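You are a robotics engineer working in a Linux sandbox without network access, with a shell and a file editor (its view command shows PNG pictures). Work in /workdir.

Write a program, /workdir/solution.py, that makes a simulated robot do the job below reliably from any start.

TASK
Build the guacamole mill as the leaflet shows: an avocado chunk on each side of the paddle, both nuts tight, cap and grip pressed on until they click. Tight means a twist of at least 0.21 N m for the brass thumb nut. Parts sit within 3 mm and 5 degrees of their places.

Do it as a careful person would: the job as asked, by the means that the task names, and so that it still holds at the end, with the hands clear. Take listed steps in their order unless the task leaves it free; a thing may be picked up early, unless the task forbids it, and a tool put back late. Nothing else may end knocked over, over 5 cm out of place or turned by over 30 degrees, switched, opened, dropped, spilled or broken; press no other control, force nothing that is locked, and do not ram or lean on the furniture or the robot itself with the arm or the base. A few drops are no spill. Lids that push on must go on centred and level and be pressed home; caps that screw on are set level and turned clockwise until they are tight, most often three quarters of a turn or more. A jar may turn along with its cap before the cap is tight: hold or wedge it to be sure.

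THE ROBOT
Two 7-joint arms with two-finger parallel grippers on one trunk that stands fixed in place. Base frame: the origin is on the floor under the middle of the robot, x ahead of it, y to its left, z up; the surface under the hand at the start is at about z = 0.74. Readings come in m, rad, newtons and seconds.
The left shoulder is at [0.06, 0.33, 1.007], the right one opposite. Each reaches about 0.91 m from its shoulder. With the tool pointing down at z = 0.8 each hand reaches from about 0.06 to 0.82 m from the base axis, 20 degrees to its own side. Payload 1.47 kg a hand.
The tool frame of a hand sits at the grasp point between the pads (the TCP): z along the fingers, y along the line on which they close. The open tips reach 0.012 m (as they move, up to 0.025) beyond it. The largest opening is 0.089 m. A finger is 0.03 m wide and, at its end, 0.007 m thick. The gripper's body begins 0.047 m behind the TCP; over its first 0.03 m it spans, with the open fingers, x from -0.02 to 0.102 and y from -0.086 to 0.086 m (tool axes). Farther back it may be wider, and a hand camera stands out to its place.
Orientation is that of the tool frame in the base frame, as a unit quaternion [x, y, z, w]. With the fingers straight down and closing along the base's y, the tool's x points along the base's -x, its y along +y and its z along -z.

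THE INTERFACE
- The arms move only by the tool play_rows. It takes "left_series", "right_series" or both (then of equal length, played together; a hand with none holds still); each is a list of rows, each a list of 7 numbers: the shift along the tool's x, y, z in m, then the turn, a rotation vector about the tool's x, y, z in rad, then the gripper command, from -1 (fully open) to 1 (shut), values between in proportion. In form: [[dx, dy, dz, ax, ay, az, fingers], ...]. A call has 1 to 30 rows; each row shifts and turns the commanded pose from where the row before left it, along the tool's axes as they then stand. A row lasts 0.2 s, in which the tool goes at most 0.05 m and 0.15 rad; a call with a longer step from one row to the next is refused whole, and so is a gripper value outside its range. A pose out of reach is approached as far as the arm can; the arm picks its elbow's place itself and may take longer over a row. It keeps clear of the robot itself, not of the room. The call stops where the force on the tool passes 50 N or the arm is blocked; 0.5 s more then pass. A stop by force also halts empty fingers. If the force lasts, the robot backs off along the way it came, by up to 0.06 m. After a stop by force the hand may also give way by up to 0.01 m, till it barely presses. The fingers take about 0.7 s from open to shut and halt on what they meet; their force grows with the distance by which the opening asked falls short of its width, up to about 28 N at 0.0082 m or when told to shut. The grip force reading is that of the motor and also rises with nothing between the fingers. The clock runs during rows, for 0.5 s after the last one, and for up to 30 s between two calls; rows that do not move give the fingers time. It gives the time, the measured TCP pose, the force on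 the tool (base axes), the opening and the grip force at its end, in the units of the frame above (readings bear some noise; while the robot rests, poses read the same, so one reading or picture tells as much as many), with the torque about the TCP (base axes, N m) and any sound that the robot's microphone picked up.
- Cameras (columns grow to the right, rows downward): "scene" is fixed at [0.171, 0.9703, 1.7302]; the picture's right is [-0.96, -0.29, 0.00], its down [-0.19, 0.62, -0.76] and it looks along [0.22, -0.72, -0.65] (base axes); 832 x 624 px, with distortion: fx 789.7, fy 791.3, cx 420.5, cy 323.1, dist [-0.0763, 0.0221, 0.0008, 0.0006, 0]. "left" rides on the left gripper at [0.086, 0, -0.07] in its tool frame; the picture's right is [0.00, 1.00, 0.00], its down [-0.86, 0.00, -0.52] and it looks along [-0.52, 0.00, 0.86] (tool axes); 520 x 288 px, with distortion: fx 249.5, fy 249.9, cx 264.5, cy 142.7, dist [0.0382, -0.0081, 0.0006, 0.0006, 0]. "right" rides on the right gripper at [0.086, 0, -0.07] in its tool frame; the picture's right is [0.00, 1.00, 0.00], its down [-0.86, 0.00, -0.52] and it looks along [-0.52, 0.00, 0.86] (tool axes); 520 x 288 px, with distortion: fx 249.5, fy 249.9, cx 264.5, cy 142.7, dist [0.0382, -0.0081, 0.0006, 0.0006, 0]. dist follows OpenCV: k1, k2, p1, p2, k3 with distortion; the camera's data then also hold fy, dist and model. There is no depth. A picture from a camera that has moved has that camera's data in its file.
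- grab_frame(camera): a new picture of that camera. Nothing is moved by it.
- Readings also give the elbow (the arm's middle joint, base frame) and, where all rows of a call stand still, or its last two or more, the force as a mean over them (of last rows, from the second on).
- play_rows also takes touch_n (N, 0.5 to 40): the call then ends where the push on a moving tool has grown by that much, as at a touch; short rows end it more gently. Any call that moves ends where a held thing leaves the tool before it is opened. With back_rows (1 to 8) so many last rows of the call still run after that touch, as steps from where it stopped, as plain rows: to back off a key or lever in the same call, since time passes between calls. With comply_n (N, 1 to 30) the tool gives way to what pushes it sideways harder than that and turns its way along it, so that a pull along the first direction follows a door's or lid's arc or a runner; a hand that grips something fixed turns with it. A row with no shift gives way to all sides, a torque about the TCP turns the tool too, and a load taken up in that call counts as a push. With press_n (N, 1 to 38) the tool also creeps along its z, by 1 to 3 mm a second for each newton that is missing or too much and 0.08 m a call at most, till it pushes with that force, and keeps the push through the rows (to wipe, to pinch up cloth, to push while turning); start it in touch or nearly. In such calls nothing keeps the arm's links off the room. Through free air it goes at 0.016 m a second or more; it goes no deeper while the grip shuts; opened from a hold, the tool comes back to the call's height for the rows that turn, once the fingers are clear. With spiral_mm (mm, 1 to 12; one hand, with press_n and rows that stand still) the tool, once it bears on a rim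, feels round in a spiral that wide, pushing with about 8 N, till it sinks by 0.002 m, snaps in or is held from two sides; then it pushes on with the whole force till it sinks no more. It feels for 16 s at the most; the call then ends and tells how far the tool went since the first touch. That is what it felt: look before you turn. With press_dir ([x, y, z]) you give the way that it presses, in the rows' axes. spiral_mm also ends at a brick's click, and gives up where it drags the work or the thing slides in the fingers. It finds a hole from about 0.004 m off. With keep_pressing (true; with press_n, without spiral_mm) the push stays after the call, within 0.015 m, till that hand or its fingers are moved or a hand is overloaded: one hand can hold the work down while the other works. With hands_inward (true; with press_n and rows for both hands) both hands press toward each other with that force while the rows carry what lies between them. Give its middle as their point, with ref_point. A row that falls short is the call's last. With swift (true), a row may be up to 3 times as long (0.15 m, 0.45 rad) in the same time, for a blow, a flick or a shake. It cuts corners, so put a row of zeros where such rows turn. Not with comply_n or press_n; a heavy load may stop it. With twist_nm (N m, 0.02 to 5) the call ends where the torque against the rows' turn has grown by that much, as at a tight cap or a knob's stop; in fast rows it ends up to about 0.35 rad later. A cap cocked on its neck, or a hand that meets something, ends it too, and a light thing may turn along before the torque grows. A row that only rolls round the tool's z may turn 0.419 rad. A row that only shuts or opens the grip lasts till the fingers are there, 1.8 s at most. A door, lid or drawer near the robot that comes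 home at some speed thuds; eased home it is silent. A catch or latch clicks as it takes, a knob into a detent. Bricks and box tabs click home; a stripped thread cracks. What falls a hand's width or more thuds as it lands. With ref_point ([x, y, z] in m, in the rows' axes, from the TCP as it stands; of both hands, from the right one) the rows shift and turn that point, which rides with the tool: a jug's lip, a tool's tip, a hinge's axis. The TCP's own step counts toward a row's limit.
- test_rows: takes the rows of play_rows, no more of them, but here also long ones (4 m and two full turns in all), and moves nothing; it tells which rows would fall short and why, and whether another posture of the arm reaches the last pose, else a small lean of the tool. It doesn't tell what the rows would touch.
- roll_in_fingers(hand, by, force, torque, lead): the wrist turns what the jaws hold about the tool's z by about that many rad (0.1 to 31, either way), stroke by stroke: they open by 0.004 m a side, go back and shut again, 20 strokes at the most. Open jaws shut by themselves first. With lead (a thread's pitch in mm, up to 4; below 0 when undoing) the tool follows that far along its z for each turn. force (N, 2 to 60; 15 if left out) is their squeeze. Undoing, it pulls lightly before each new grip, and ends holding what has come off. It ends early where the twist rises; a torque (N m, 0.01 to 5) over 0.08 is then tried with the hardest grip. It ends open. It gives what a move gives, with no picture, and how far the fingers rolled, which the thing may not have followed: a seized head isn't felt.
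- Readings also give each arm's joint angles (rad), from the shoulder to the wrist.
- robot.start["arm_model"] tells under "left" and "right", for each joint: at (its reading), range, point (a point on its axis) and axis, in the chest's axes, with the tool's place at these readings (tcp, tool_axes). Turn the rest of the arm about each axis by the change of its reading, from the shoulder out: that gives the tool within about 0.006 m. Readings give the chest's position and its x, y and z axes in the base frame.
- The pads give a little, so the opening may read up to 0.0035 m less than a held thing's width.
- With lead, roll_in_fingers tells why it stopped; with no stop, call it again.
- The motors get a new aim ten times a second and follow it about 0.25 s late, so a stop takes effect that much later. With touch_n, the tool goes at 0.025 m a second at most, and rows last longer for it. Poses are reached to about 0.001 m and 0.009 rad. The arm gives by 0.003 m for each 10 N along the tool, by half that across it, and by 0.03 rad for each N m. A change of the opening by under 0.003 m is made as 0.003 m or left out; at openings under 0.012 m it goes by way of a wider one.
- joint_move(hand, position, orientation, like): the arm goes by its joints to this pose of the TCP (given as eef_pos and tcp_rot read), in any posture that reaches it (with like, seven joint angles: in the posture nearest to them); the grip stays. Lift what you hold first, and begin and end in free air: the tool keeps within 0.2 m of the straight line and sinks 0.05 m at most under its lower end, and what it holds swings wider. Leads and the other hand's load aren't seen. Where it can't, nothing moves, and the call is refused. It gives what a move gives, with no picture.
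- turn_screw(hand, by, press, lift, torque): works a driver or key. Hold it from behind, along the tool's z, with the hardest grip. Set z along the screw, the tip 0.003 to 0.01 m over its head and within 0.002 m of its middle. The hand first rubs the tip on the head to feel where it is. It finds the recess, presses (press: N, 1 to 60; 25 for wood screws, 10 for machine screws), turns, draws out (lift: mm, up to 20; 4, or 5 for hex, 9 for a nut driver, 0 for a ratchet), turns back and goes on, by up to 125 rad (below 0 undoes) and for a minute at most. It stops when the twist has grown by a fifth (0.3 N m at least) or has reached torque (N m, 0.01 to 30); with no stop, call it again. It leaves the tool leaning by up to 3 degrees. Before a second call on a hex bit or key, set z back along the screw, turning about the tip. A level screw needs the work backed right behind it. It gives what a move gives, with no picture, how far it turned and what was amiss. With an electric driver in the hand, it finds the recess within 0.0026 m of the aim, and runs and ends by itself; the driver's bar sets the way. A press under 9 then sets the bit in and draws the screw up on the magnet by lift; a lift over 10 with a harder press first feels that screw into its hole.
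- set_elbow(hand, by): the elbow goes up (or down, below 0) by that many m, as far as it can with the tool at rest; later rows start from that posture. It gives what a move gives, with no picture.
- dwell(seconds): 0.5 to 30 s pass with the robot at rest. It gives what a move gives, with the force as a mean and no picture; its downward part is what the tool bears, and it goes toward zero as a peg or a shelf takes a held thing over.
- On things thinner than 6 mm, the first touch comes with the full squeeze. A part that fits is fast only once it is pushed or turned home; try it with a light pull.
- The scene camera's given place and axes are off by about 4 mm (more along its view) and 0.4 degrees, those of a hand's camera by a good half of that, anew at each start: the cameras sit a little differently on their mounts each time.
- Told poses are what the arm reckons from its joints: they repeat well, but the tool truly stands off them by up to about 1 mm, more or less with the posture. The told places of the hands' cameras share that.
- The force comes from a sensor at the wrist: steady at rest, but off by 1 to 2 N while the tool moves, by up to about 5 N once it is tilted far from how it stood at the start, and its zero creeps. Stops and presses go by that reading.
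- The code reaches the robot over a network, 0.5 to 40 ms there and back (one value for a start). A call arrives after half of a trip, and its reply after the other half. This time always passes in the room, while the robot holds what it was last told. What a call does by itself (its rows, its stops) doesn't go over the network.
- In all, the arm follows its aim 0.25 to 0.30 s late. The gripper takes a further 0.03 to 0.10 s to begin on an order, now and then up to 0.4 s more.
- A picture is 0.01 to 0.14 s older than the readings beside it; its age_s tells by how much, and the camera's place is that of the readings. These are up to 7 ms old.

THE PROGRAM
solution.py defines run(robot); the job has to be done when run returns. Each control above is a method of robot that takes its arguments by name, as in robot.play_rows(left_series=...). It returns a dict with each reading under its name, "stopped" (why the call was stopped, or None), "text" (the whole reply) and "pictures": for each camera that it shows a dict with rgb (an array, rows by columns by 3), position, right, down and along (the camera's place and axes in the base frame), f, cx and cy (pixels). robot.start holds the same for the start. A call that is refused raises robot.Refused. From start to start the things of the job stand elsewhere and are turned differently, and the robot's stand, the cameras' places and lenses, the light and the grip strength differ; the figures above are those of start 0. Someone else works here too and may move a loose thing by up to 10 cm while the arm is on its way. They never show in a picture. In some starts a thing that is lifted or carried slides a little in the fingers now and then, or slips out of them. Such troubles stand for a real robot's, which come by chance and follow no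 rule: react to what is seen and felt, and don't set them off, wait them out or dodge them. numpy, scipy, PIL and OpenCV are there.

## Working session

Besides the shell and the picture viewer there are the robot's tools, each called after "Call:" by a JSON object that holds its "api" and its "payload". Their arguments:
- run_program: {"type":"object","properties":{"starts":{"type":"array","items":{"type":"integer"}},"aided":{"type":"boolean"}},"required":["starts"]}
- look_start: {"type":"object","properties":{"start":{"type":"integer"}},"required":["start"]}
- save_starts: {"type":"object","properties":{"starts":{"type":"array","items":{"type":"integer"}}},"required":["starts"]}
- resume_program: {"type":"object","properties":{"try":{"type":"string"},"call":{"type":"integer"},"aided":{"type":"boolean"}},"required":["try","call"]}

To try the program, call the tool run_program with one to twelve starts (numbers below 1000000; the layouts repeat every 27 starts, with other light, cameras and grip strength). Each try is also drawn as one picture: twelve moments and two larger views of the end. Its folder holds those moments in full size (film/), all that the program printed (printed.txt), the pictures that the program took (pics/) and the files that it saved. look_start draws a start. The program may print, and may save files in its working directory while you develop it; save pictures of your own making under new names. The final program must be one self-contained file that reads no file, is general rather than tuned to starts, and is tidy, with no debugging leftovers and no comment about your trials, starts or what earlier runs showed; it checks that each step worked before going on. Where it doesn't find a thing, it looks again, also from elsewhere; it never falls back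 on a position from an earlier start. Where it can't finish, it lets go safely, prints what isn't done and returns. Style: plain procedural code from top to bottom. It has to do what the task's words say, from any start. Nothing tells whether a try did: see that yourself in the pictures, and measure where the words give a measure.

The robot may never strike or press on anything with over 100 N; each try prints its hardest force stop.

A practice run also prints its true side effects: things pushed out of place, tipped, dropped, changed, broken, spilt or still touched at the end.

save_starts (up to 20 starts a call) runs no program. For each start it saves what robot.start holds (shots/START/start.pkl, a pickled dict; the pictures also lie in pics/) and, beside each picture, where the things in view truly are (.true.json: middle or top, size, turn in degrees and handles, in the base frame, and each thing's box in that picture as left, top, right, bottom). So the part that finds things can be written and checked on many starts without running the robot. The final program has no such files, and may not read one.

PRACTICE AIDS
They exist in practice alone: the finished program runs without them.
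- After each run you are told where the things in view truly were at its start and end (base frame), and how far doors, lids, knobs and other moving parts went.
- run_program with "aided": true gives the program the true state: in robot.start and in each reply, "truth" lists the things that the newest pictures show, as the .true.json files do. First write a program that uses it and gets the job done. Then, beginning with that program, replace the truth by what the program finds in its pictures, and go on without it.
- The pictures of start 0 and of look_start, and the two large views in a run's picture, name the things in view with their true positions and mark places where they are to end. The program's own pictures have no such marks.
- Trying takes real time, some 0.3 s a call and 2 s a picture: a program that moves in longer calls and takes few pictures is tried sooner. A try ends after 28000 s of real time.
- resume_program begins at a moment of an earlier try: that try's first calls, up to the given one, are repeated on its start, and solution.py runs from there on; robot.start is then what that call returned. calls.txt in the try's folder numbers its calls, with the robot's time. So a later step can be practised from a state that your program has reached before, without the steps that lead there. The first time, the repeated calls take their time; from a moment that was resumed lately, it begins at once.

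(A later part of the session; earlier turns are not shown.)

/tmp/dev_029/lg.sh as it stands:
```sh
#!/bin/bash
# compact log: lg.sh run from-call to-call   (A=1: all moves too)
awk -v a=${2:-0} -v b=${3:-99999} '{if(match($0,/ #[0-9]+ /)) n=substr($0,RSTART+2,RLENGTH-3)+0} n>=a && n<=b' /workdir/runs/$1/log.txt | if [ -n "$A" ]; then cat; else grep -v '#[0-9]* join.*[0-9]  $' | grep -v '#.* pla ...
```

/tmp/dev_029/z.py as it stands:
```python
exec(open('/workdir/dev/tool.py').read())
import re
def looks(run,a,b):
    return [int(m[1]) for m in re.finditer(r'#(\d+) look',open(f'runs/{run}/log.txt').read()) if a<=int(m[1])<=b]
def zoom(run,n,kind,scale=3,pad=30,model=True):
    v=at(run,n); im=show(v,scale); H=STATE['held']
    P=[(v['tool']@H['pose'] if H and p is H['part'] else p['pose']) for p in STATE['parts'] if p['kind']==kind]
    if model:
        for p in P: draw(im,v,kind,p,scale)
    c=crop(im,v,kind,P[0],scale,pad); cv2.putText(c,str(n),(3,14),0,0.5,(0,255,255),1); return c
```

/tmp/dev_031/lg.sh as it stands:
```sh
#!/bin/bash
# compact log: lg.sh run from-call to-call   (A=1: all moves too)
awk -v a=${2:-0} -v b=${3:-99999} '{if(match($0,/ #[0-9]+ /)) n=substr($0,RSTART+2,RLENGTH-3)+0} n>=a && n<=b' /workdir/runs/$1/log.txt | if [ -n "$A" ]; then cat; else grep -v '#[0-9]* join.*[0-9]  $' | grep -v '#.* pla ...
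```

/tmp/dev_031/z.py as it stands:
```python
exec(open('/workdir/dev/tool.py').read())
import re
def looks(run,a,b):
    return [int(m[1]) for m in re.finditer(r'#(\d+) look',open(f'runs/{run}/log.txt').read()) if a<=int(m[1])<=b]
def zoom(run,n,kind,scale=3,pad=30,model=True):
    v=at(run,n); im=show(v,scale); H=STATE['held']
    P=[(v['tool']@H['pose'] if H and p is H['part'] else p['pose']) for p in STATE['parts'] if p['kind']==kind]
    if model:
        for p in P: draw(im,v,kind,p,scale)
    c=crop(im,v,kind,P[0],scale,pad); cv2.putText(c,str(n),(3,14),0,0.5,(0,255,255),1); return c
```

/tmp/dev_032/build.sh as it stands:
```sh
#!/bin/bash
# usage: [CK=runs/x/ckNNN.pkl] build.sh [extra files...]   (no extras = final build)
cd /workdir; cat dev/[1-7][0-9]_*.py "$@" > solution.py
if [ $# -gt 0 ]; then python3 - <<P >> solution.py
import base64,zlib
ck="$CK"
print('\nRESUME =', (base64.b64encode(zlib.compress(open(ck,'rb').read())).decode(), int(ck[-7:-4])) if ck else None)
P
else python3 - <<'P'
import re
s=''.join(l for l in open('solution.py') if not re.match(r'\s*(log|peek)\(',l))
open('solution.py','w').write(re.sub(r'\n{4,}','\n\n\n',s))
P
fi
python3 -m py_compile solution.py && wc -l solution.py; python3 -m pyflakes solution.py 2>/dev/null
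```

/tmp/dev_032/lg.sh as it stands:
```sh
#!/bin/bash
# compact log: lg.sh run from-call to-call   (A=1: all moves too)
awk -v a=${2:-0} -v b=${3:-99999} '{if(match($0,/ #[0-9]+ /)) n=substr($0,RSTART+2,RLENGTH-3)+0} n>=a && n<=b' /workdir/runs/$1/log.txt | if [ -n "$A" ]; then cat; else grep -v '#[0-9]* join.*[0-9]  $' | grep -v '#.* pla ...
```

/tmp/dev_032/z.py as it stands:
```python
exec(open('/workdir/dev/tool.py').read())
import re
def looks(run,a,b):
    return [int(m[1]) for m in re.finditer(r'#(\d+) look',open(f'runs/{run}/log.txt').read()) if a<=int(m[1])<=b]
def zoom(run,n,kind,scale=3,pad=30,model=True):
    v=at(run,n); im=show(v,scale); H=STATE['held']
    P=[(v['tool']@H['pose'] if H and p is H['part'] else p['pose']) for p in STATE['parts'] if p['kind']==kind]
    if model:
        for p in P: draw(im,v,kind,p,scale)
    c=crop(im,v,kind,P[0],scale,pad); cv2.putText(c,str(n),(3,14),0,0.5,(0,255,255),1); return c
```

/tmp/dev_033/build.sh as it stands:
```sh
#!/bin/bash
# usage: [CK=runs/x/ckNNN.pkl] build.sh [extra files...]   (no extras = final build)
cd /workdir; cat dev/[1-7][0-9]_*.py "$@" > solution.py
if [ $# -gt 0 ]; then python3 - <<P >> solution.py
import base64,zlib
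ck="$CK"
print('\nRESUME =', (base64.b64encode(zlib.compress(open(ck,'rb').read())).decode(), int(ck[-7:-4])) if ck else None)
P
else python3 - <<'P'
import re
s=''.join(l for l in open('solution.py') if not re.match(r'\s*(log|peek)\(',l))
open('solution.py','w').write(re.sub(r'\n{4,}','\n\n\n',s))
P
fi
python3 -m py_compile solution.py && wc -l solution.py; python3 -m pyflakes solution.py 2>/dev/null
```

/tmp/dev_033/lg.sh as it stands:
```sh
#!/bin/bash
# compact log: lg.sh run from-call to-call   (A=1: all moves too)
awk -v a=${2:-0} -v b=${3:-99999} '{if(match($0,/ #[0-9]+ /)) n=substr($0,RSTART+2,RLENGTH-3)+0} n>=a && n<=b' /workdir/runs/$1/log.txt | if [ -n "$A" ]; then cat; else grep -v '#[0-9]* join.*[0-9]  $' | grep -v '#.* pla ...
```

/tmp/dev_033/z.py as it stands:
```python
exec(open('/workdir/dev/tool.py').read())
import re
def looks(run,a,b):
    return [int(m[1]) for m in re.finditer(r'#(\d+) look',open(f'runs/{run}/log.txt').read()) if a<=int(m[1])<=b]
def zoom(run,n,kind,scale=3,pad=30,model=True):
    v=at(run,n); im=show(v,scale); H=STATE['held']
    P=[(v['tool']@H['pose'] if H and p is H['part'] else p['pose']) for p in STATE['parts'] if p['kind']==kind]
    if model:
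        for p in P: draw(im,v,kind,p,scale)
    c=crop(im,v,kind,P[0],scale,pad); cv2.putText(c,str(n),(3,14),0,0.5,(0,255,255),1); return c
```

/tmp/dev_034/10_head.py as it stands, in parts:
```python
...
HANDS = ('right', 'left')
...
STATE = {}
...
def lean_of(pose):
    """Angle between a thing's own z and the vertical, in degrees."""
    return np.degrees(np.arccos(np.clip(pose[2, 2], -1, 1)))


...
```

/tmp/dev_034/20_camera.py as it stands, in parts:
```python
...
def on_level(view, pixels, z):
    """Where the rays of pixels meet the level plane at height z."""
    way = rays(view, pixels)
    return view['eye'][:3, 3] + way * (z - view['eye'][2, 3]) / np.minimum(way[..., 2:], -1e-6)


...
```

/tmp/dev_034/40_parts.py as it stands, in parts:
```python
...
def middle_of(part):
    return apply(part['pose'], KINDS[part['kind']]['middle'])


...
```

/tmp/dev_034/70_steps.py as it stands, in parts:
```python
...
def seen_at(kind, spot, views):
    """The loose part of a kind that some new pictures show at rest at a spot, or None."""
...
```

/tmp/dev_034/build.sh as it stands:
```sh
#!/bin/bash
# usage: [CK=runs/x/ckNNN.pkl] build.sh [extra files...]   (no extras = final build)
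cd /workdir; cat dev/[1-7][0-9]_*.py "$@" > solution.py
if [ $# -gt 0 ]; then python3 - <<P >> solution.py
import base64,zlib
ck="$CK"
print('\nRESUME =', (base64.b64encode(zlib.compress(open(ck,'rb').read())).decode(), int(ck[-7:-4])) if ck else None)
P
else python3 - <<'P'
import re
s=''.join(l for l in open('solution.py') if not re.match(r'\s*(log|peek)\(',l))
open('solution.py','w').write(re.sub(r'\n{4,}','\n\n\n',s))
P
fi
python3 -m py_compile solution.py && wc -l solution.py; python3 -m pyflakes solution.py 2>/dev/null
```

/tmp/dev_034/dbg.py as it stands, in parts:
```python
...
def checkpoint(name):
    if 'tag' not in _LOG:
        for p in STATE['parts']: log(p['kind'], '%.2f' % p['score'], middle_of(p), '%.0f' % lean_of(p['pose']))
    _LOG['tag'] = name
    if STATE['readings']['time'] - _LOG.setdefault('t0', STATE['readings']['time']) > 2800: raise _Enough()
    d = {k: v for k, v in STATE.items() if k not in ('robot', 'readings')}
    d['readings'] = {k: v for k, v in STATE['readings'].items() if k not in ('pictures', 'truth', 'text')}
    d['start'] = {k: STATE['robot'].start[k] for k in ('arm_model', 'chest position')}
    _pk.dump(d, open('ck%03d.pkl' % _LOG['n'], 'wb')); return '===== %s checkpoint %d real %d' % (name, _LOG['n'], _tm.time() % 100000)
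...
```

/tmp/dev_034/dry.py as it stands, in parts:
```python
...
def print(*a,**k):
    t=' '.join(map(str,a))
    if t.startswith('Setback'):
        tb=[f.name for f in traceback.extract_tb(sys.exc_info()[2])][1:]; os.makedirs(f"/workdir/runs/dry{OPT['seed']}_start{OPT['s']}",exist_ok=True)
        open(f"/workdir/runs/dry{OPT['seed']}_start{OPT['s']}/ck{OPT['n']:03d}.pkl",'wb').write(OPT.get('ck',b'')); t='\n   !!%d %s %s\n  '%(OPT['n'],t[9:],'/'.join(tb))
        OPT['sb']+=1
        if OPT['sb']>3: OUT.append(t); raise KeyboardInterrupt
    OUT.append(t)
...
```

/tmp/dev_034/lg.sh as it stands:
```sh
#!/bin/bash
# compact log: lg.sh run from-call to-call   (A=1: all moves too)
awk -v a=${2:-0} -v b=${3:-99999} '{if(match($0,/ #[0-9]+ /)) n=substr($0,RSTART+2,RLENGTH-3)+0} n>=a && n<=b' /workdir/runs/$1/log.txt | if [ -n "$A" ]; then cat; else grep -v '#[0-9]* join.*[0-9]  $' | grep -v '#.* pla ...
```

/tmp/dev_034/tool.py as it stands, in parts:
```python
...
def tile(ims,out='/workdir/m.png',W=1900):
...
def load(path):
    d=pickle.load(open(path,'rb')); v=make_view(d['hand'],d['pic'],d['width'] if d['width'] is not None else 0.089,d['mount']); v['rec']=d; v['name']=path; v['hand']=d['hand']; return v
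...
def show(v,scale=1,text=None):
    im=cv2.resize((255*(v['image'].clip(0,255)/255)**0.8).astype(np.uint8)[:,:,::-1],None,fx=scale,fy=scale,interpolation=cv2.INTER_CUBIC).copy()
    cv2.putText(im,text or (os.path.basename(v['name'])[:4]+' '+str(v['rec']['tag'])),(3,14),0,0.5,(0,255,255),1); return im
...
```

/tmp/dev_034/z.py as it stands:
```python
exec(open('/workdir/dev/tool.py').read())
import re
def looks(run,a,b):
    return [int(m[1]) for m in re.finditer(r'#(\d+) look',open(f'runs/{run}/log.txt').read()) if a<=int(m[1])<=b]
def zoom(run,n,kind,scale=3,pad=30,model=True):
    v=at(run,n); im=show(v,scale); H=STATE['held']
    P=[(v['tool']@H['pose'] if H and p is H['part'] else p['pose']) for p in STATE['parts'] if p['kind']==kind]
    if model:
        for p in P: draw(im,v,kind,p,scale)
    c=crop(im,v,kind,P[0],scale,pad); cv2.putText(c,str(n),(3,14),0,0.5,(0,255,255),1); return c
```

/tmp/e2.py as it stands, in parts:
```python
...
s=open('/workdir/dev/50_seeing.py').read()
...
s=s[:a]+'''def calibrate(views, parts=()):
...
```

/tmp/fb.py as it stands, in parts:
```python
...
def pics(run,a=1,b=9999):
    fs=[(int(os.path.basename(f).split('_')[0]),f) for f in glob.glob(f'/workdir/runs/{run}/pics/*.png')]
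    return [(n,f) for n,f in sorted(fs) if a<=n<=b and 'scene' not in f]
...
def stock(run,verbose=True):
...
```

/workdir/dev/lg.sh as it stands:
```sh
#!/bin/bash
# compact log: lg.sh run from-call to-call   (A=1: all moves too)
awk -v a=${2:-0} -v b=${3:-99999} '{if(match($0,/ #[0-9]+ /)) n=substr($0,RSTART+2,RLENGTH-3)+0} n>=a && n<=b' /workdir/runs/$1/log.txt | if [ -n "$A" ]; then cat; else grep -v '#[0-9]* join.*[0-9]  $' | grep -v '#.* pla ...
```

```bash
cd /workdir; cat dev/30_arms.py
```

```text
# ---------------------------------------------------------------- the arms

def command(name, **arguments):
    """Calls one of the robot's controls and keeps its readings."""
    try:
        reply = getattr(STATE['robot'], name)(**arguments)
    except STATE['robot'].Refused as refusal:
        raise Setback(f'the robot refused a call: {refusal}') from refusal
    STATE['readings'].update(reply)
    STATE['heard'] += reply.get('heard') or ''
    return reply


def reading(hand, name):
    return np.array(STATE['readings'][f'{hand}_{name}'], float)


def tool_pose(hand):
    return frame(reading(hand, 'eef_pos'), Rotation.from_quat(reading(hand, 'tcp_rot')).as_matrix())


def pointing_down(heading, pitch=0.0):
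    """Tool axes with the camera toward a heading; a pitch tips the fingers to the camera's side."""
    return turn(Z * heading) @ np.diag([1.0, -1, -1]) @ turn(Y * pitch)


def arm_frames(hand, angles):
    """For rows of joint angles: the tool's poses, and each joint's point and axis."""
    model = {key: np.array(value, float) for key, value in STATE['robot'].start['arm_model'][hand].items()}
    axes = np.tile(np.eye(3), (len(angles), 1, 1))
    shift = np.tile(np.array(STATE['robot'].start['chest position'], float), (len(angles), 1))
    points, directions = [], []
    for point, axis, change in zip(model['point'], model['axis'], (angles - model['at']).T):
        points.append(axes @ point + shift)
        directions.append(axes @ axis)
        axes = axes @ Rotation.from_rotvec(np.outer(change, unit(axis))).as_matrix()
        shift = points[-1] - axes @ point
    poses = np.tile(np.eye(4), (len(angles), 1, 1))
    poses[:, :3, :3], poses[:, :3, 3] = axes @ model['tool_axes'].T, axes @ model['tcp'] + shift
    return poses, np.stack(points, 1), np.stack(directions, 1)


def postures(hand, goals, near=None):
    """Joint angles, with the elbow up, for many tool poses, and which of them the arm takes with ease."""
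    goals = np.array(goals)
    angles = np.zeros((len(goals), 7)) + ([0, 0, 0, 2, 0, 1.2, 0] if near is None else near)
    if near is None:
        outward = goals[:, :3, 3] - [*SHOULDERS[hand], 0]
        level = goals[:, 2, 2] > -0.1
        angles[level, 4] = 2 * np.sign(np.cross(outward, goals[:, :3, 2])[level, 2]) * (1 if hand == 'right' else -1)
    for count in range(40):
        poses, points, axes = arm_frames(hand, angles)
        twist = Rotation.from_matrix(goals[:, :3, :3] @ poses[:, :3, :3].transpose(0, 2, 1)).as_rotvec()
        miss = np.hstack([goals[:, :3, 3] - poses[:, :3, 3], 0.3 * twist])
        effect = np.concatenate([np.cross(axes, poses[:, None, :3, 3] - points), 0.3 * axes], 2)
        effect[:, 2] = 0
        if count < 6 and near is None:
            effect[:, 4] = 0
        pull = np.linalg.solve(effect.transpose(0, 2, 1) @ effect + 2e-4 * np.eye(6), miss[..., None])
        step = (effect @ pull)[..., 0]
        angles += step / np.maximum(1, np.abs(step / [0.4, 0.4, 1, 0.4, 0.3, 0.4, 1.5]).max(1))[:, None]
        if count > 6 and np.abs(step).max() < 1e-3:
            break
    if near is None:
        angles[:, 6] = wrap(angles[:, 6])
    low, high = np.array([-2.0, -1.8, -3, 0.12, -2.8, -0.5, -3.25]), np.array([2.0, 1.8, 3, 3.1, 2.8, 2.9, 3.25])
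    ease = np.linalg.svd(effect, compute_uv=False)[:, 5]
    good = (np.linalg.norm(miss, axis=1) < MM) & (angles > low).all(1) & (angles < high).all(1)
    return angles, good & (ease > np.where(angles[:, 3] < 0.8, 0.018, 0.028))


def rows_between(start, end, fingers, stride):
    way, spin = end[:3, 3] - start[:3, 3], turn_of(inverse(start) @ end)
    count = int(max(1, np.ceil(np.linalg.norm(way) / stride), np.ceil(np.linalg.norm(spin) / 0.1)))
    return [[*(way / count @ start[:3, :3] @ turn(spin * row / count)).tolist(), *(spin / count).tolist(), fingers]
            for row in range(count)]


def play(hand, rows, **options):
    """Plays rows; returns why they were stopped, or None."""
    for first in range(0, len(rows), 30):
        stopped = command('play_rows', **{f'{hand}_series': rows[first:first + 30]}, **options)['stopped']
        if stopped:
            return stopped
    return None


def note_aim(hand, goal, stopped):
    """Keeps the commanded pose, from which the next rows count."""
    astray = np.linalg.norm(tool_pose(hand)[:3, 3] - goal[:3, 3]) > 0.01
    STATE['aim'][hand] = tool_pose(hand) if stopped or astray else goal


def move(hand, *goals, stride=0.025, **options):
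    """Takes the tool in straight lines through some poses; returns why it was stopped, or None."""
    path = [STATE['aim'][hand], *goals]
    stopped = play(hand, [row for start, end in zip(path, goals)
                          for row in rows_between(start, end, STATE['fingers'][hand], stride)], **options)
    note_aim(hand, goals[-1], stopped)
    return stopped


def go(hand, *goals, **options):
    """A move through free air. A goal to which the arm does not find its way is kept in mind."""
    stopped = move(hand, *goals, **options)
    if not stopped and np.linalg.norm((tool_pose(hand) - goals[-1])[:3, 3]) > 0.015:
        STATE['missed'][hand].append(goals[-1])
        stopped = 'short of its goal'
    if stopped:
        raise Setback(f'the {hand} hand was {stopped}')


def lift(hand, height, stride=0.015):
    go(hand, shifted(STATE['aim'][hand], Z * height), stride=stride)


def stand_still(hand, rows=2, **options):
    """Plays rows that do not move the tool, for what the options do."""
    reply = command('play_rows', **{f'{hand}_series': [[0, 0, 0, 0, 0, 0, STATE['fingers'][hand]]] * rows}, **options)
    STATE['aim'][hand] = tool_pose(hand) if options else STATE['aim'][hand]
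    return reply


def set_opening(hand, opening):
    fingers = float(np.clip(1 - 2 * opening / FULL_OPENING, -1, 1))
    if fingers != STATE['fingers'][hand]:
        STATE['fingers'][hand] = fingers
        stand_still(hand, 1)


def swing_to(hand, goal, angles):
    """Takes the tool to a pose by the arm's joints, or, where that is refused, by rows along the same way."""
    try:
        stopped = command('joint_move', hand=hand, position=goal[:3, 3].tolist(),
                          orientation=Rotation.from_matrix(goal[:3, :3]).as_quat().tolist(),
                          like=np.clip(angles, -2.95, [3.1] * 6 + [2.95]).tolist())['stopped']
    except Setback:
        now = reading(hand, 'joint angles')
        path = arm_frames(hand, np.linspace(now, angles, int(np.abs(angles - now).max() / 0.09) + 2))[0]
        return go(hand, *path[1:-1], goal)
    note_aim(hand, goal, stopped)
    if stopped:
        raise Setback(f'the {hand} hand was {stopped}')


def look(hand):
    picture = command('grab_frame', camera=hand)['pictures'][hand]
    return make_view(hand, picture, float(reading(hand, 'width')), STATE['mount'][hand])


def get_ready(robot):
    STATE.update(robot=robot, readings=dict(robot.start), aim={}, fingers={}, mount={}, wood={}, parts=[], battens=[],
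                 held=None, plan=None, heard='', failed=collections.Counter(), missed={hand: [] for hand in HANDS})
    STATE['least gap'] = 1.5 * MM
    for hand in HANDS:
        STATE['aim'][hand], STATE['fingers'][hand] = tool_pose(hand), -1.0
        STATE['mount'][hand] = calibrate([make_view(hand, robot.start['pictures'][hand], FULL_OPENING, CAMERA_MOUNT)])
```

```bash
cd /workdir; sed 's/> 2800: raise _Enough/> 130: raise _Enough/' dev/dbg.py > /tmp/dbg_short.py; dev/build.sh /tmp/dbg_short.py
```

```text
2352 solution.py
```

Call:
{"api": "run_program", "payload": {"starts": [411]}}

```text
start 411: the program ran to its end; ended at 172 s after 89 calls; force stops 0; side effects: none; picture: runs/036_start411/film.png
truly, at the start (base frame, m): mill base middle [0.459, -0.153, 0.852], turned -91.0 degrees; little blue bowl middle [0.481, -0.373, 0.78], turned -91.0 degrees; long spacer middle [0.578, -0.222, 0.777], turned -138.0 degrees; short spacer middle [0.38, -0.57, 0.782], turned 115.0 degrees; long spacer middle [0.511, -0.498, 0.789], turned 63.0 degrees; short spacer middle [0.323, -0.511, 0.782], turned -170.0 degrees; hopper deck middle [0.482, 0.137, 0.767], turned -91.0 degrees; steel hopper middle [0.305, 0.263, 0.785], turned 130.0 degrees; sieve disc middle [0.256, 0.058, 0.761], turned 97.0 degrees; mashing paddle middle [0.37, -0.497, 0.816], turned -91.0 degrees; peeled avocado chunk middle [0.363, -0.352, 0.766], turned -91.0 degrees; peeled avocado chunk middle [0.293, -0.351, 0.766], turned -91.0 degrees; bearing bridge middle [0.339, -0.151, 0.768], turned -91.0 degrees; black crank middle [0.275, -0.082, 0.777], turned -91.0 degrees; brass thumb nut middle [0.325, -0.44, 0.759], turned -111.0 degrees; brass thumb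 nut middle [0.444, -0.582, 0.759], turned -123.0 degrees
truly, at the end (base frame, m): mill base middle [0.459, -0.153, 0.852], turned -91.0 degrees; little blue bowl middle [0.481, -0.373, 0.78], turned -91.0 degrees; long spacer middle [0.458, -0.245, 0.811], turned -139.0 degrees; short spacer middle [0.38, -0.57, 0.782], turned 115.0 degrees; long spacer middle [0.46, -0.061, 0.811], turned 139.0 degrees; short spacer middle [0.323, -0.511, 0.782], turned -170.0 degrees; hopper deck middle [0.482, 0.137, 0.767], turned -91.0 degrees; steel hopper middle [0.305, 0.263, 0.785], turned 130.0 degrees; sieve disc middle [0.256, 0.058, 0.761], turned 97.0 degrees; mashing paddle middle [0.37, -0.497, 0.816], turned -91.0 degrees; peeled avocado chunk middle [0.363, -0.352, 0.766], turned -91.0 degrees; peeled avocado chunk middle [0.293, -0.351, 0.766], turned -91.0 degrees; bearing bridge middle [0.339, -0.151, 0.768], turned -91.0 degrees; black crank middle [0.275, -0.082, 0.777], turned -91.0 degrees; brass thumb nut middle [0.325, -0.44, 0.759], turned -111.0 degrees; brass thumb nut middle [0.444, -0.582, 0.759], turned -123.0 degrees
dev time limit ['long spacer', 'bowl', 'deck', 'hopper', 'sieve', 'paddle', 'chunk', 'short spacer', 'bridge', 'nut', 'crank', 'grip', 'cap']
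```

```bash
cd /workdir; cp /tmp/solution_034.py solution.py; W=200 dev/lg.sh 036_start411 | head -90
```

```text
 1.4 #1 play l [0.4626 0.0024 1.0798] F [0.1, 0.0, -0.4] T [0.0, 0.01, 0.0] w 0.0888 0.1 {'head pan, tilt': [-0.154, 1.005]}
 4.8 #2 join l [0.2596 0.5603 1.14 ] F [0.1, 0.0, 0.1] T [0.0, 0.02, 0.0] w 0.0888 0.2 {'head pan, tilt': [-0.154, 1.005]}
 9.9 #3 join r [ 0.4994 -0.1175 1.1155] F [-0.2, -1.9, -0.5] T [0.29, -0.04, -0.02] w 0.0888 0.1 {'head pan, tilt': [-0.154, 1.005]}
 9.9 route True 2
 12.6 #5 join r [ 0.327 -0.2377 1.0374] F [-0.1, -1.6, 0.4] T [0.18, -0.02, -0.01] w 0.0888 0.0 {'head pan, tilt': [-0.154, 1.005]}
 12.6 route True 2
 14.8 #7 join r [ 0.4349 -0.3877 1.0387] F [0.3, -1.2, 0.0] T [0.16, 0.04, 0.03] w 0.0888 0.1 {'head pan, tilt': [-0.154, 1.005]}
 14.8 route True 2
 16.5 #9 play r [ 0.4358 -0.3892 1.0629] F [-0.3, -1.3, 0.0] T [0.17, -0.04, -0.02] w 0.0888 0.2 {'head pan, tilt': [-0.154, 1.005]}
 21.5 #10 join r [ 0.3247 -0.4129 1.062 ] F [0.0, 0.7, 0.9] T [-0.02, 0.0, -0.02] w 0.0888 0.0 {'head pan, tilt': [-0.154, 1.005]}
 22.2 #11 play r [ 0.3242 -0.4129 1.0377] F [0.9, 0.6, 0.3] T [-0.05, 0.11, -0.08] w 0.0888 0.2 {'head pan, tilt': [-0.154, 1.005]}
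 22.2 route True 2
 24.4 #13 join r [ 0.4832 -0.4745 1.0377] F [0.1, 0.8, 0.5] T [-0.08, 0.0, 0.0] w 0.0888 0.1 {'head pan, tilt': [-0.154, 1.005]}
 24.4 route True 2
 27.3 #15 join r [ 0.2594 -0.3495 1.14 ] F [0.5, -0.2, 0.1] T [0.03, 0.05, 0.0] w 0.0888 0.1 {'head pan, tilt': [-0.154, 1.005]}
 27.3 route True 2
 30.9 #16 join l [0.3324 0.1726 1.0368] F [0.1, -0.3, -0.7] T [0.08, -0.01, 0.01] w 0.0888 0.0 {'head pan, tilt': [-0.154, 1.005]}
 30.9 route True 2
 31.8 #18 play l [0.3325 0.1725 1.0632] F [0.4, -0.6, -0.3] T [0.09, 0.03, 0.03] w 0.0888 0.1 {'head pan, tilt': [-0.154, 1.005]}
 36.7 #19 join l [0.391 0.0864 1.0628] F [0.0, 0.2, -0.1] T [-0.01, 0.0, 0.0] w 0.0888 0.0 {'head pan, tilt': [-0.154, 1.005]}
 37.4 #20 play l [0.3901 0.0866 1.0381] F [0.0, 0.0, 0.0] T [0.01, -0.01, 0.0] w 0.0888 0.2 {'head pan, tilt': [-0.154, 1.005]}
 37.4 base 0.77 [ 0.4581 -0.1526 0.763 ] 0
 37.4 leaflet 1.00 [ 0.73 -0.0494 0.8714] 0
 37.4 crank 0.79 [ 0.2755 -0.0812 0.7668] 0
 37.4 short spacer 0.90 [ 0.3799 -0.5696 0.7819] 0
 37.4 deck 0.89 [0.4827 0.1371 0.7671] 0
 37.4 bridge 0.86 [ 0.3386 -0.1513 0.7679] 0
 37.4 grip 0.84 [ 0.2531 -0.3005 0.7647] 90
 37.4 sieve 0.78 [0.2564 0.0576 0.7534] 0
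 37.4 paddle 0.78 [ 0.3696 -0.4968 0.7658] 0
 37.4 chunk 0.77 [ 0.2928 -0.3509 0.7664] 0
 37.4 bowl 0.77 [ 0.4807 -0.3733 0.7799] 0
 37.4 hopper 0.75 [0.3052 0.2632 0.8179] 0
 37.4 long spacer 0.74 [ 0.5104 -0.4973 0.7892] 0
 37.4 short spacer 0.74 [ 0.3228 -0.5111 0.7818] 0
 37.4 nut 0.72 [ 0.4433 -0.5811 0.759 ] 0
 37.4 chunk 0.70 [ 0.363 -0.3517 0.7665] 0
 37.4 nut 0.69 [ 0.3252 -0.4405 0.759 ] 180
 37.4 cap 0.61 [ 0.3586 -0.2961 0.761 ] 0
 37.4 long spacer 0.66 [ 0.5776 -0.2222 0.7773] 0
 37.4 ===== long spacer checkpoint 21
 37.4 route True 2
 47.5 #22 join l [0.2593 0.56 1.14 ] F [0.1, 0.1, -0.4] T [-0.01, 0.01, 0.0] w 0.0888 0.1 {'head pan, tilt': [-0.154, 1.005]}
 47.5 route True 2
 50.5 #23 join r [ 0.5583 -0.1892 1.0405] F [0.0, 1.4, 0.7] T [-0.13, 0.02, -0.05] w 0.0888 0.1 {'head pan, tilt': [-0.154, 1.005]}
 57.0 #24 play r {'touch_n': 8} [ 0.5583 -0.1896 0.8899] F [0.6, 0.8, 0.5] T [-0.07, 0.08, -0.06] w 0.0888 0.0 {'head pan, tilt': [-0.154, 1.005]}
 57.0 close look long spacer [(0.9, [ 0.5787, -0.2224, 0.7775]), 0), (0.74, [ 0.5104, -0.4973, 0.7892]), 0)]
 57.0 way round long spacer [ 0.5787 -0.2224 0.7775] 0 [-0.0004 -0.0001 1. ] -1 None
 57.0 plan right 1.33 0.041999999999999996 tool lean 0
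 57.0 route True 2
 62.2 #26 play r [ 0.5588 -0.1898 1.039 ] F [0.2, 0.9, 1.0] T [-0.05, 0.04, -0.04] w 0.0888 0.1 {'head pan, tilt': [-0.154, 1.005]}
 63.9 #27 join r [ 0.4208 -0.1523 1.0374] F [0.0, 0.0, 0.4] T [0.0, 0.02, 0.01] w 0.0888 0.1 {'head pan, tilt': [-0.154, 1.005]}
 70.4 #28 play r {'touch_n': 8} [ 0.4198 -0.1526 0.8928] F [0.2, -0.2, 0.4] T [0.03, 0.03, 0.02] w 0.0888 0.1 {'head pan, tilt': [-0.154, 1.005]}
 71.2 #29 play r {'touch_n': 8} [ 0.4202 -0.1531 0.8878] F [0.1, -0.2, 0.3] T [0.02, 0.02, 0.03] w 0.0888 0.0 {'head pan, tilt': [-0.154, 1.005]}
 71.2 measure base 0.96 [ 0.4589 -0.1531 0.7519] [ 0.0007 -0.0006 -0. ] -0.5
 71.2 route True 2
 73.1 #31 play r [ 0.4193 -0.1529 1.0382] F [0.2, -0.1, 0.3] T [0.03, 0.03, 0.01] w 0.0888 0.0 {'head pan, tilt': [-0.154, 1.005]}
 75.5 #32 join r [ 0.578 -0.2223 1.0298] F [0.3, 0.0, -0.2] T [-0.01, 0.03, 0.0] w 0.0888 0.0 {'head pan, tilt': [-0.154, 1.005]}
 82.1 #33 play r {'touch_n': 8} [ 0.5782 -0.2222 0.8795] F [0.0, -0.4, 0.0] T [0.06, 0.0, 0.01] w 0.0888 0.1 {'head pan, tilt': [-0.154, 1.005]}
 83.2 #34 play r [ 0.5781 -0.2223 0.8794] F [0.1, -0.5, 0.1] T [0.07, 0.0, 0.0] w 0.0417 0.1 {'head pan, tilt': [-0.154, 1.005]}
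 83.2 hover long spacer 0.98 [ 0.0003 -0. -0.0002] 0
 84.2 #36 play r [ 0.5787 -0.2221 0.8639] F [0.0, -0.3, -0.1] T [0.04, -0.02, -0.01] w 0.0417 0.1 {'head pan, tilt': [-0.154, 1.005]}
 86.1 #37 play r {'touch_n': 4} [ 0.5785 -0.2223 0.8392] F [0.0, 0.0, 0.2] T [0.0, -0.01, 0.0] w 0.0417 0.0 {'head pan, tilt': [-0.154, 1.005]}
 88.0 #38 play r {'touch_n': 4} [ 0.579 -0.222 0.8189] F [0.1, -0.4, 0.3] T [0.07, 0.01, 0.0] w 0.0417 0.0 {'head pan, tilt': [-0.154, 1.005]}
 88.9 #39 play r [ 0.5789 -0.222 0.8189] F [0.1, -0.3, 0.4] T [0.06, 0.01, 0.0] w 0.0201 27.5 {'head pan, tilt': [-0.154, 1.005]}
 88.9 in hand 0.66 [ 0.0005 -0. -0.0003] [-0.1 -0.4 -0. ] [0.48]
 90.3 #41 play r [ 0.5786 -0.2223 0.8306] F [0.0, -0.4, 0.2] T [0.05, -0.01, -0.01] w 0.0201 28.4 {'head pan, tilt': [-0.154, 1.005]}
 91.6 #42 play r [ 0.5785 -0.2225 0.8791] F [0.3, 0.1, 0.1] T [-0.01, 0.04, 0.0] w 0.0201 28.1 {'head pan, tilt': [-0.154, 1.005]}
 91.6 route True 2
 94.9 #43 play r [ 0.5782 -0.2225 1.1034] F [-0.1, -0.5, -0.1] T [0.08, -0.02, -0.01] w 0.0201 28.1 {'head pan, tilt': [-0.154, 1.005]}
 96.9 #44 join r [ 0.458 -0.245 1.0981] F [0.1, -0.5, 0.2] T [0.07, -0.01, 0.0] w 0.0201 28.0 {'head pan, tilt': [-0.154, 1.005]}
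 99.6 #45 play r {'touch_n': 8} [ 0.4584 -0.2451 1.0485] F [0.2, -0.3, -0.4] T [0.04, 0.01, -0.01] w 0.0201 27.6 {'head pan, tilt': [-0.154, 1.005]}
 99.6 in hand 0.76 [ 0.0007 0.0002 -0.0001] [ 0.3 -0.6 0. ] [0.68 0.6 0.32 0.31 0.6 ]
 100.8 #47 play r {'touch_n': 8} [ 0.4584 -0.245 1.0405] F [0.3, -0.4, 0.0] T [0.05, 0.04, 0.0] w 0.0201 28.2 {'head pan, tilt': [-0.154, 1.005]}
 101.7 #48 play r [ 0.4583 -0.2449 1.0368] F [0.3, -0.3, 0.4] T [0.05, 0.03, 0.0] w 0.0201 27.5 {'head pan, tilt': [-0.154, 1.005]}
 101.7 line [0.0005 0.0003 0.1237] [-0.045 0.0495 0.1259]
 102.4 #49 play r [ 0.4572 -0.2458 1.035 ] F [0.2, -0.4, 0.6] T [0.06, 0.02, 0.0] w 0.0201 27.9 {'head pan, tilt': [-0.154, 1.005]}
 102.4 line [-0.0006 -0.0006 0.1219] [-0.0416 0.0506 -0.3289]
 103.3 #50 play r [ 0.4581 -0.2448 1.0336] F [0.3, -0.3, 0.3] T [0.04, 0.02, 0.0] w 0.0201 28.1 {'head pan, tilt': [-0.154, 1.005]}
 103.3 line [0.0003 0.0004 0.1205] [-0.045 0.0495 0.1259]
 109.9 #51 play r {'touch_n': 4} [ 0.4576 -0.2447 0.9302] F [2.8, -0.8, 0.8] T [0.05, -0.04, 0.0] w 0.0201 28.3 {'head pan, tilt': [-0.154, 1.005]}
 111.8 #52 play r {'touch_n': 4} [ 0.4575 -0.2446 0.9134] F [1.7, -0.7, 1.1] T [0.05, -0.04, 0.0] w 0.0201 27.6 {'head pan, tilt': [-0.154, 1.005]}
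 111.8 height 0.0003 [-0.0003 0.0006] False
 111.8 rod [ 1.4 -0.3 1.1] 2
 112.7 #53 play r [ 0.4574 -0.2447 0.9131] F [-0.1, -0.3, 0.6] T [0.05, -0.02, 0.0] w 0.0279 0.2 {'head pan, tilt': [-0.154, 1.005]}
 114.2 #54 play r [ 0.457 -0.2446 0.9331] F [0.1, -0.5, 0.3] T [0.06, 0.01, -0.01] w 0.0279 0.0 {'head pan, tilt': [-0.154, 1.005]}
 115.9 #55 play r [ 0.4573 -0.2448 1.0487] F [0.1, -0.5, 0.3] T [0.07, 0.0, 0.0] w 0.0279 0.0 {'head pan, tilt': [-0.154, 1.005]}
 115.9 ===== long spacer checkpoint 55
 115.9 route True 2
 117.8 #56 join r [ 0.4221 -0.1529 1.0623] F [-0.1, -0.1, 0.8] T [0.0, 0.02, 0.01] w 0.0279 0.0 {'head pan, tilt': [-0.154, 1.005]}
```

```bash
cd /workdir; cat runs/034_start411/pics/000_right.json; cat > /tmp/r411.py <<'E'
exec(open('/tmp/fb.py').read())
run='034_start411'
_F=Fake
class Fake(_F):
    def __init__(s,n):
        super().__init__(n)
        for h in HANDS:
            d=json.load(open(f'/workdir/runs/{run}/pics/000_{h}.json')); d['rgb']=np.array(Image.open(f'/workdir/runs/{run}/pics/000_{h}.png').convert('RGB'))
            s.start['pictures'][h]={**s.start['pictures'][h],**d}
_so=sort_out
def sort_out(found,known):
    r=_so(found,known)
    if any(p['kind'] in('crank','long spacer') for p in found):
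        for p in sorted(found,key=lambda p:-p['score']):
            if p['kind'] in('crank','long spacer'): print('   ',p['kind'],round(p['score'],2),middle_of(p),round(lean_of(p['pose'])),'TAKEN' if any(p is q for q in r) else '')
        print('   --')
    return r
vs=stock(run)
E
OMP_NUM_THREADS=1 python3 /tmp/r411.py
```

```text
{"position": [0.3018, -0.4639, 1.1727], "right": [0.0003, 1.0, 0.0009], "down": [0.8564, -0.0007, 0.5164], "along": [0.5164, 0.0007, -0.8564], "f": 249.5, "cx": 264.5, "cy": 142.7, "fy": 249.9, "dist": [0.0382, -0.0081, 0.0006, 0.0006, 0], "model": "radial", "age_s": 0.023}    long spacer 0.84 [ 0.2728 -0.0798  0.7617] 90 
    long spacer 0.84 [ 0.2728 -0.0798  0.7617] 90 
    crank 0.78 [ 0.2746 -0.0803  0.767 ] 0 TAKEN
    long spacer 0.75 [ 0.5112 -0.4989  0.7894] 0 TAKEN
    crank 0.75 [ 0.2746 -0.0804  0.7669] 0 
    crank 0.74 [ 0.2727 -0.0799  0.758 ] 0 
    crank 0.72 [ 0.2727 -0.0803  0.758 ] 0 
    long spacer 0.67 [ 0.5773 -0.2203  0.7773] 0 TAKEN
   --
base          True [ 0.4581 -0.1529  0.763 ] lean 0 hd -1 0.78
leaflet       True [ 0.7339 -0.0966  0.8714] lean 0 hd 4 1.0
chunk         False [ 0.2929 -0.3509  0.7665] lean 0 hd 1 0.77
crank         False [ 0.2754 -0.0816  0.7669] lean 0 hd -1 0.78
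deck          False [0.4827 0.137  0.7671] lean 0 hd -1 0.89
short spacer  False [ 0.38   -0.5696  0.7819] lean 0 hd 3 0.88
bridge        False [ 0.3386 -0.1512  0.768 ] lean 0 hd 179 0.86
grip          False [ 0.2531 -0.3002  0.7647] lean 90 hd 113 0.84
paddle        False [ 0.3696 -0.4968  0.7658] lean 0 hd -1 0.8
sieve         False [0.2563 0.0575 0.7534] lean 0 hd 7 0.79
bowl          False [ 0.4807 -0.3733  0.7798] lean 0 hd 2 0.76
hopper        False [0.3052 0.2631 0.8179] lean 0 hd 1 0.76
long spacer   False [ 0.5104 -0.4972  0.7893] lean 0 hd -2 0.75
short spacer  False [ 0.3228 -0.5111  0.7818] lean 0 hd -2 0.73
chunk         False [ 0.3633 -0.3515  0.7665] lean 0 hd 2 0.72
nut           False [ 0.4434 -0.5812  0.7589] lean 0 hd 6 0.72
nut           False [ 0.3254 -0.44    0.7589] lean 0 hd 10 0.69
cap           False [ 0.3588 -0.2961  0.761 ] lean 0 hd -4 0.58
long spacer   False [ 0.5775 -0.2222  0.7773] lean 0 hd -2 0.67
```

```bash
cd /workdir; cat >> /tmp/r411.py <<'E'
P=pics(run,28,175)
for n,f in P:
    v=pv(f); c=on_level(v,np.array([[264.5,142.7]]),0.77)[0]; print(n,os.path.basename(f),v['eye'][:3,3],'centre',c)
v=pv(P[0][1]); print(seen_at('long spacer',np.array([0.5104,-0.4972,0.789]),[v]) is not None)
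for p in STATE['parts']:
    if p['kind'] in('crank','long spacer'): print(p['kind'],middle_of(p),round(p['score'],2))
tile([show(pv(f),1.2) for n,f in P[:1]+P[5:14]])
E
OMP_NUM_THREADS=1 python3 /tmp/r411.py | tail -n +28
```

```text
long spacer   False [ 0.5775 -0.2222  0.7773] lean 0 hd -2 0.67
31 031_right.png [ 0.5122 -0.4974  1.0082] centre [ 0.5115 -0.4968  0.77  ]
38 038_right.png [ 0.4583 -0.1527  0.9942] centre [ 0.458  -0.1524  0.77  ]
44 044_right.png [ 0.5985 -0.4985  0.9629] centre [ 0.4823 -0.497   0.77  ]
50 050_right.png [ 0.5988 -0.4979  0.9017] centre [ 0.5195 -0.4968  0.77  ]
58 058_right.png [0.5226 0.0005 1.1212] centre [ 0.3741 -0.1441  0.77  ]
77 077_right.png [ 0.4612 -0.1526  0.9915] centre [ 0.4601 -0.152   0.77  ]
84 084_right.png [ 0.2743 -0.0771  0.9801] centre [ 0.2733 -0.0776  0.77  ]
90 090_right.png [0.3316 0.0216 0.9282] centre [ 0.2764 -0.0742  0.77  ]
96 096_right.png [ 0.3276 -0.1989  1.1434] centre [ 0.3267 -0.1998  0.77  ]
98 098_right.png [ 0.4345 -0.3496  1.1428] centre [ 0.4345 -0.3509  0.77  ]
103 103_right.png [ 0.325  -0.4508  1.143 ] centre [ 0.3255 -0.4508  0.77  ]
105 105_right.png [ 0.4843 -0.5131  1.1432] centre [ 0.4848 -0.5123  0.77  ]
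109 109_left.png [0.3323 0.2077 1.1465] centre [0.3317 0.2085 0.77  ]
111 111_left.png [0.3922 0.0507 1.146 ] centre [0.3921 0.0524 0.77  ]
117 117_right.png [ 0.2748 -0.0792  0.9795] centre [ 0.2741 -0.0786  0.77  ]
124 124_right.png [0.3327 0.0218 0.9259] centre [ 0.2774 -0.0731  0.77  ]
128 128_right.png [ 0.3881 -0.13    1.1429] centre [ 0.3881 -0.1299  0.77  ]
130 130_right.png [ 0.4963 -0.2807  1.1433] centre [ 0.4969 -0.2801  0.77  ]
135 135_right.png [ 0.3866 -0.3811  1.143 ] centre [ 0.386  -0.3804  0.77  ]
137 137_right.png [ 0.5447 -0.4438  1.1433] centre [ 0.5442 -0.4428  0.77  ]
141 141_left.png [0.3933 0.2762 1.1464] centre [0.395  0.2776 0.77  ]
143 143_left.png [0.4529 0.121  1.1459] centre [0.4514 0.1206 0.77  ]
147 147_left.png [0.5671 0.4957 0.9714] centre [0.568  0.4954 0.77  ]
151 151_left.png [0.6865 0.4959 0.9198] centre [0.5812 0.4957 0.77  ]
155 155_right.png [ 0.2862 -0.2779  1.1433] centre [ 0.2851 -0.2788  0.77  ]
157 157_right.png [ 0.3942 -0.4307  1.1432] centre [ 0.3943 -0.4297  0.77  ]
159 159_right.png [ 0.2831 -0.5298  1.1425] centre [ 0.2838 -0.5284  0.77  ]
161 161_right.png [ 0.4429 -0.5928  1.1434] centre [ 0.4425 -0.5908  0.77  ]
165 165_left.png [0.2907 0.1278 1.1461] centre [0.2916 0.129  0.77  ]
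169 169_left.png [ 0.3511 -0.0288  1.1466] centre [ 0.3502 -0.0278  0.77  ]
174 174_right.png [ 0.2783 -0.0453  1.0079] centre [ 0.2768 -0.046   0.77  ]
    long spacer 0.89 [ 0.5106 -0.4974  0.7895] 0 TAKEN
    long spacer 0.89 [ 0.5105 -0.4974  0.7895] 0 
    crank 0.78 [ 0.2754 -0.0816  0.7669] 0 TAKEN
    long spacer 0.67 [ 0.5775 -0.2222  0.7773] 0 TAKEN
   --
True
long spacer [ 0.5106 -0.4974  0.7895] 0.89
crank [ 0.2754 -0.0816  0.7669] 0.78
long spacer [ 0.5775 -0.2222  0.7773] 0.67
```

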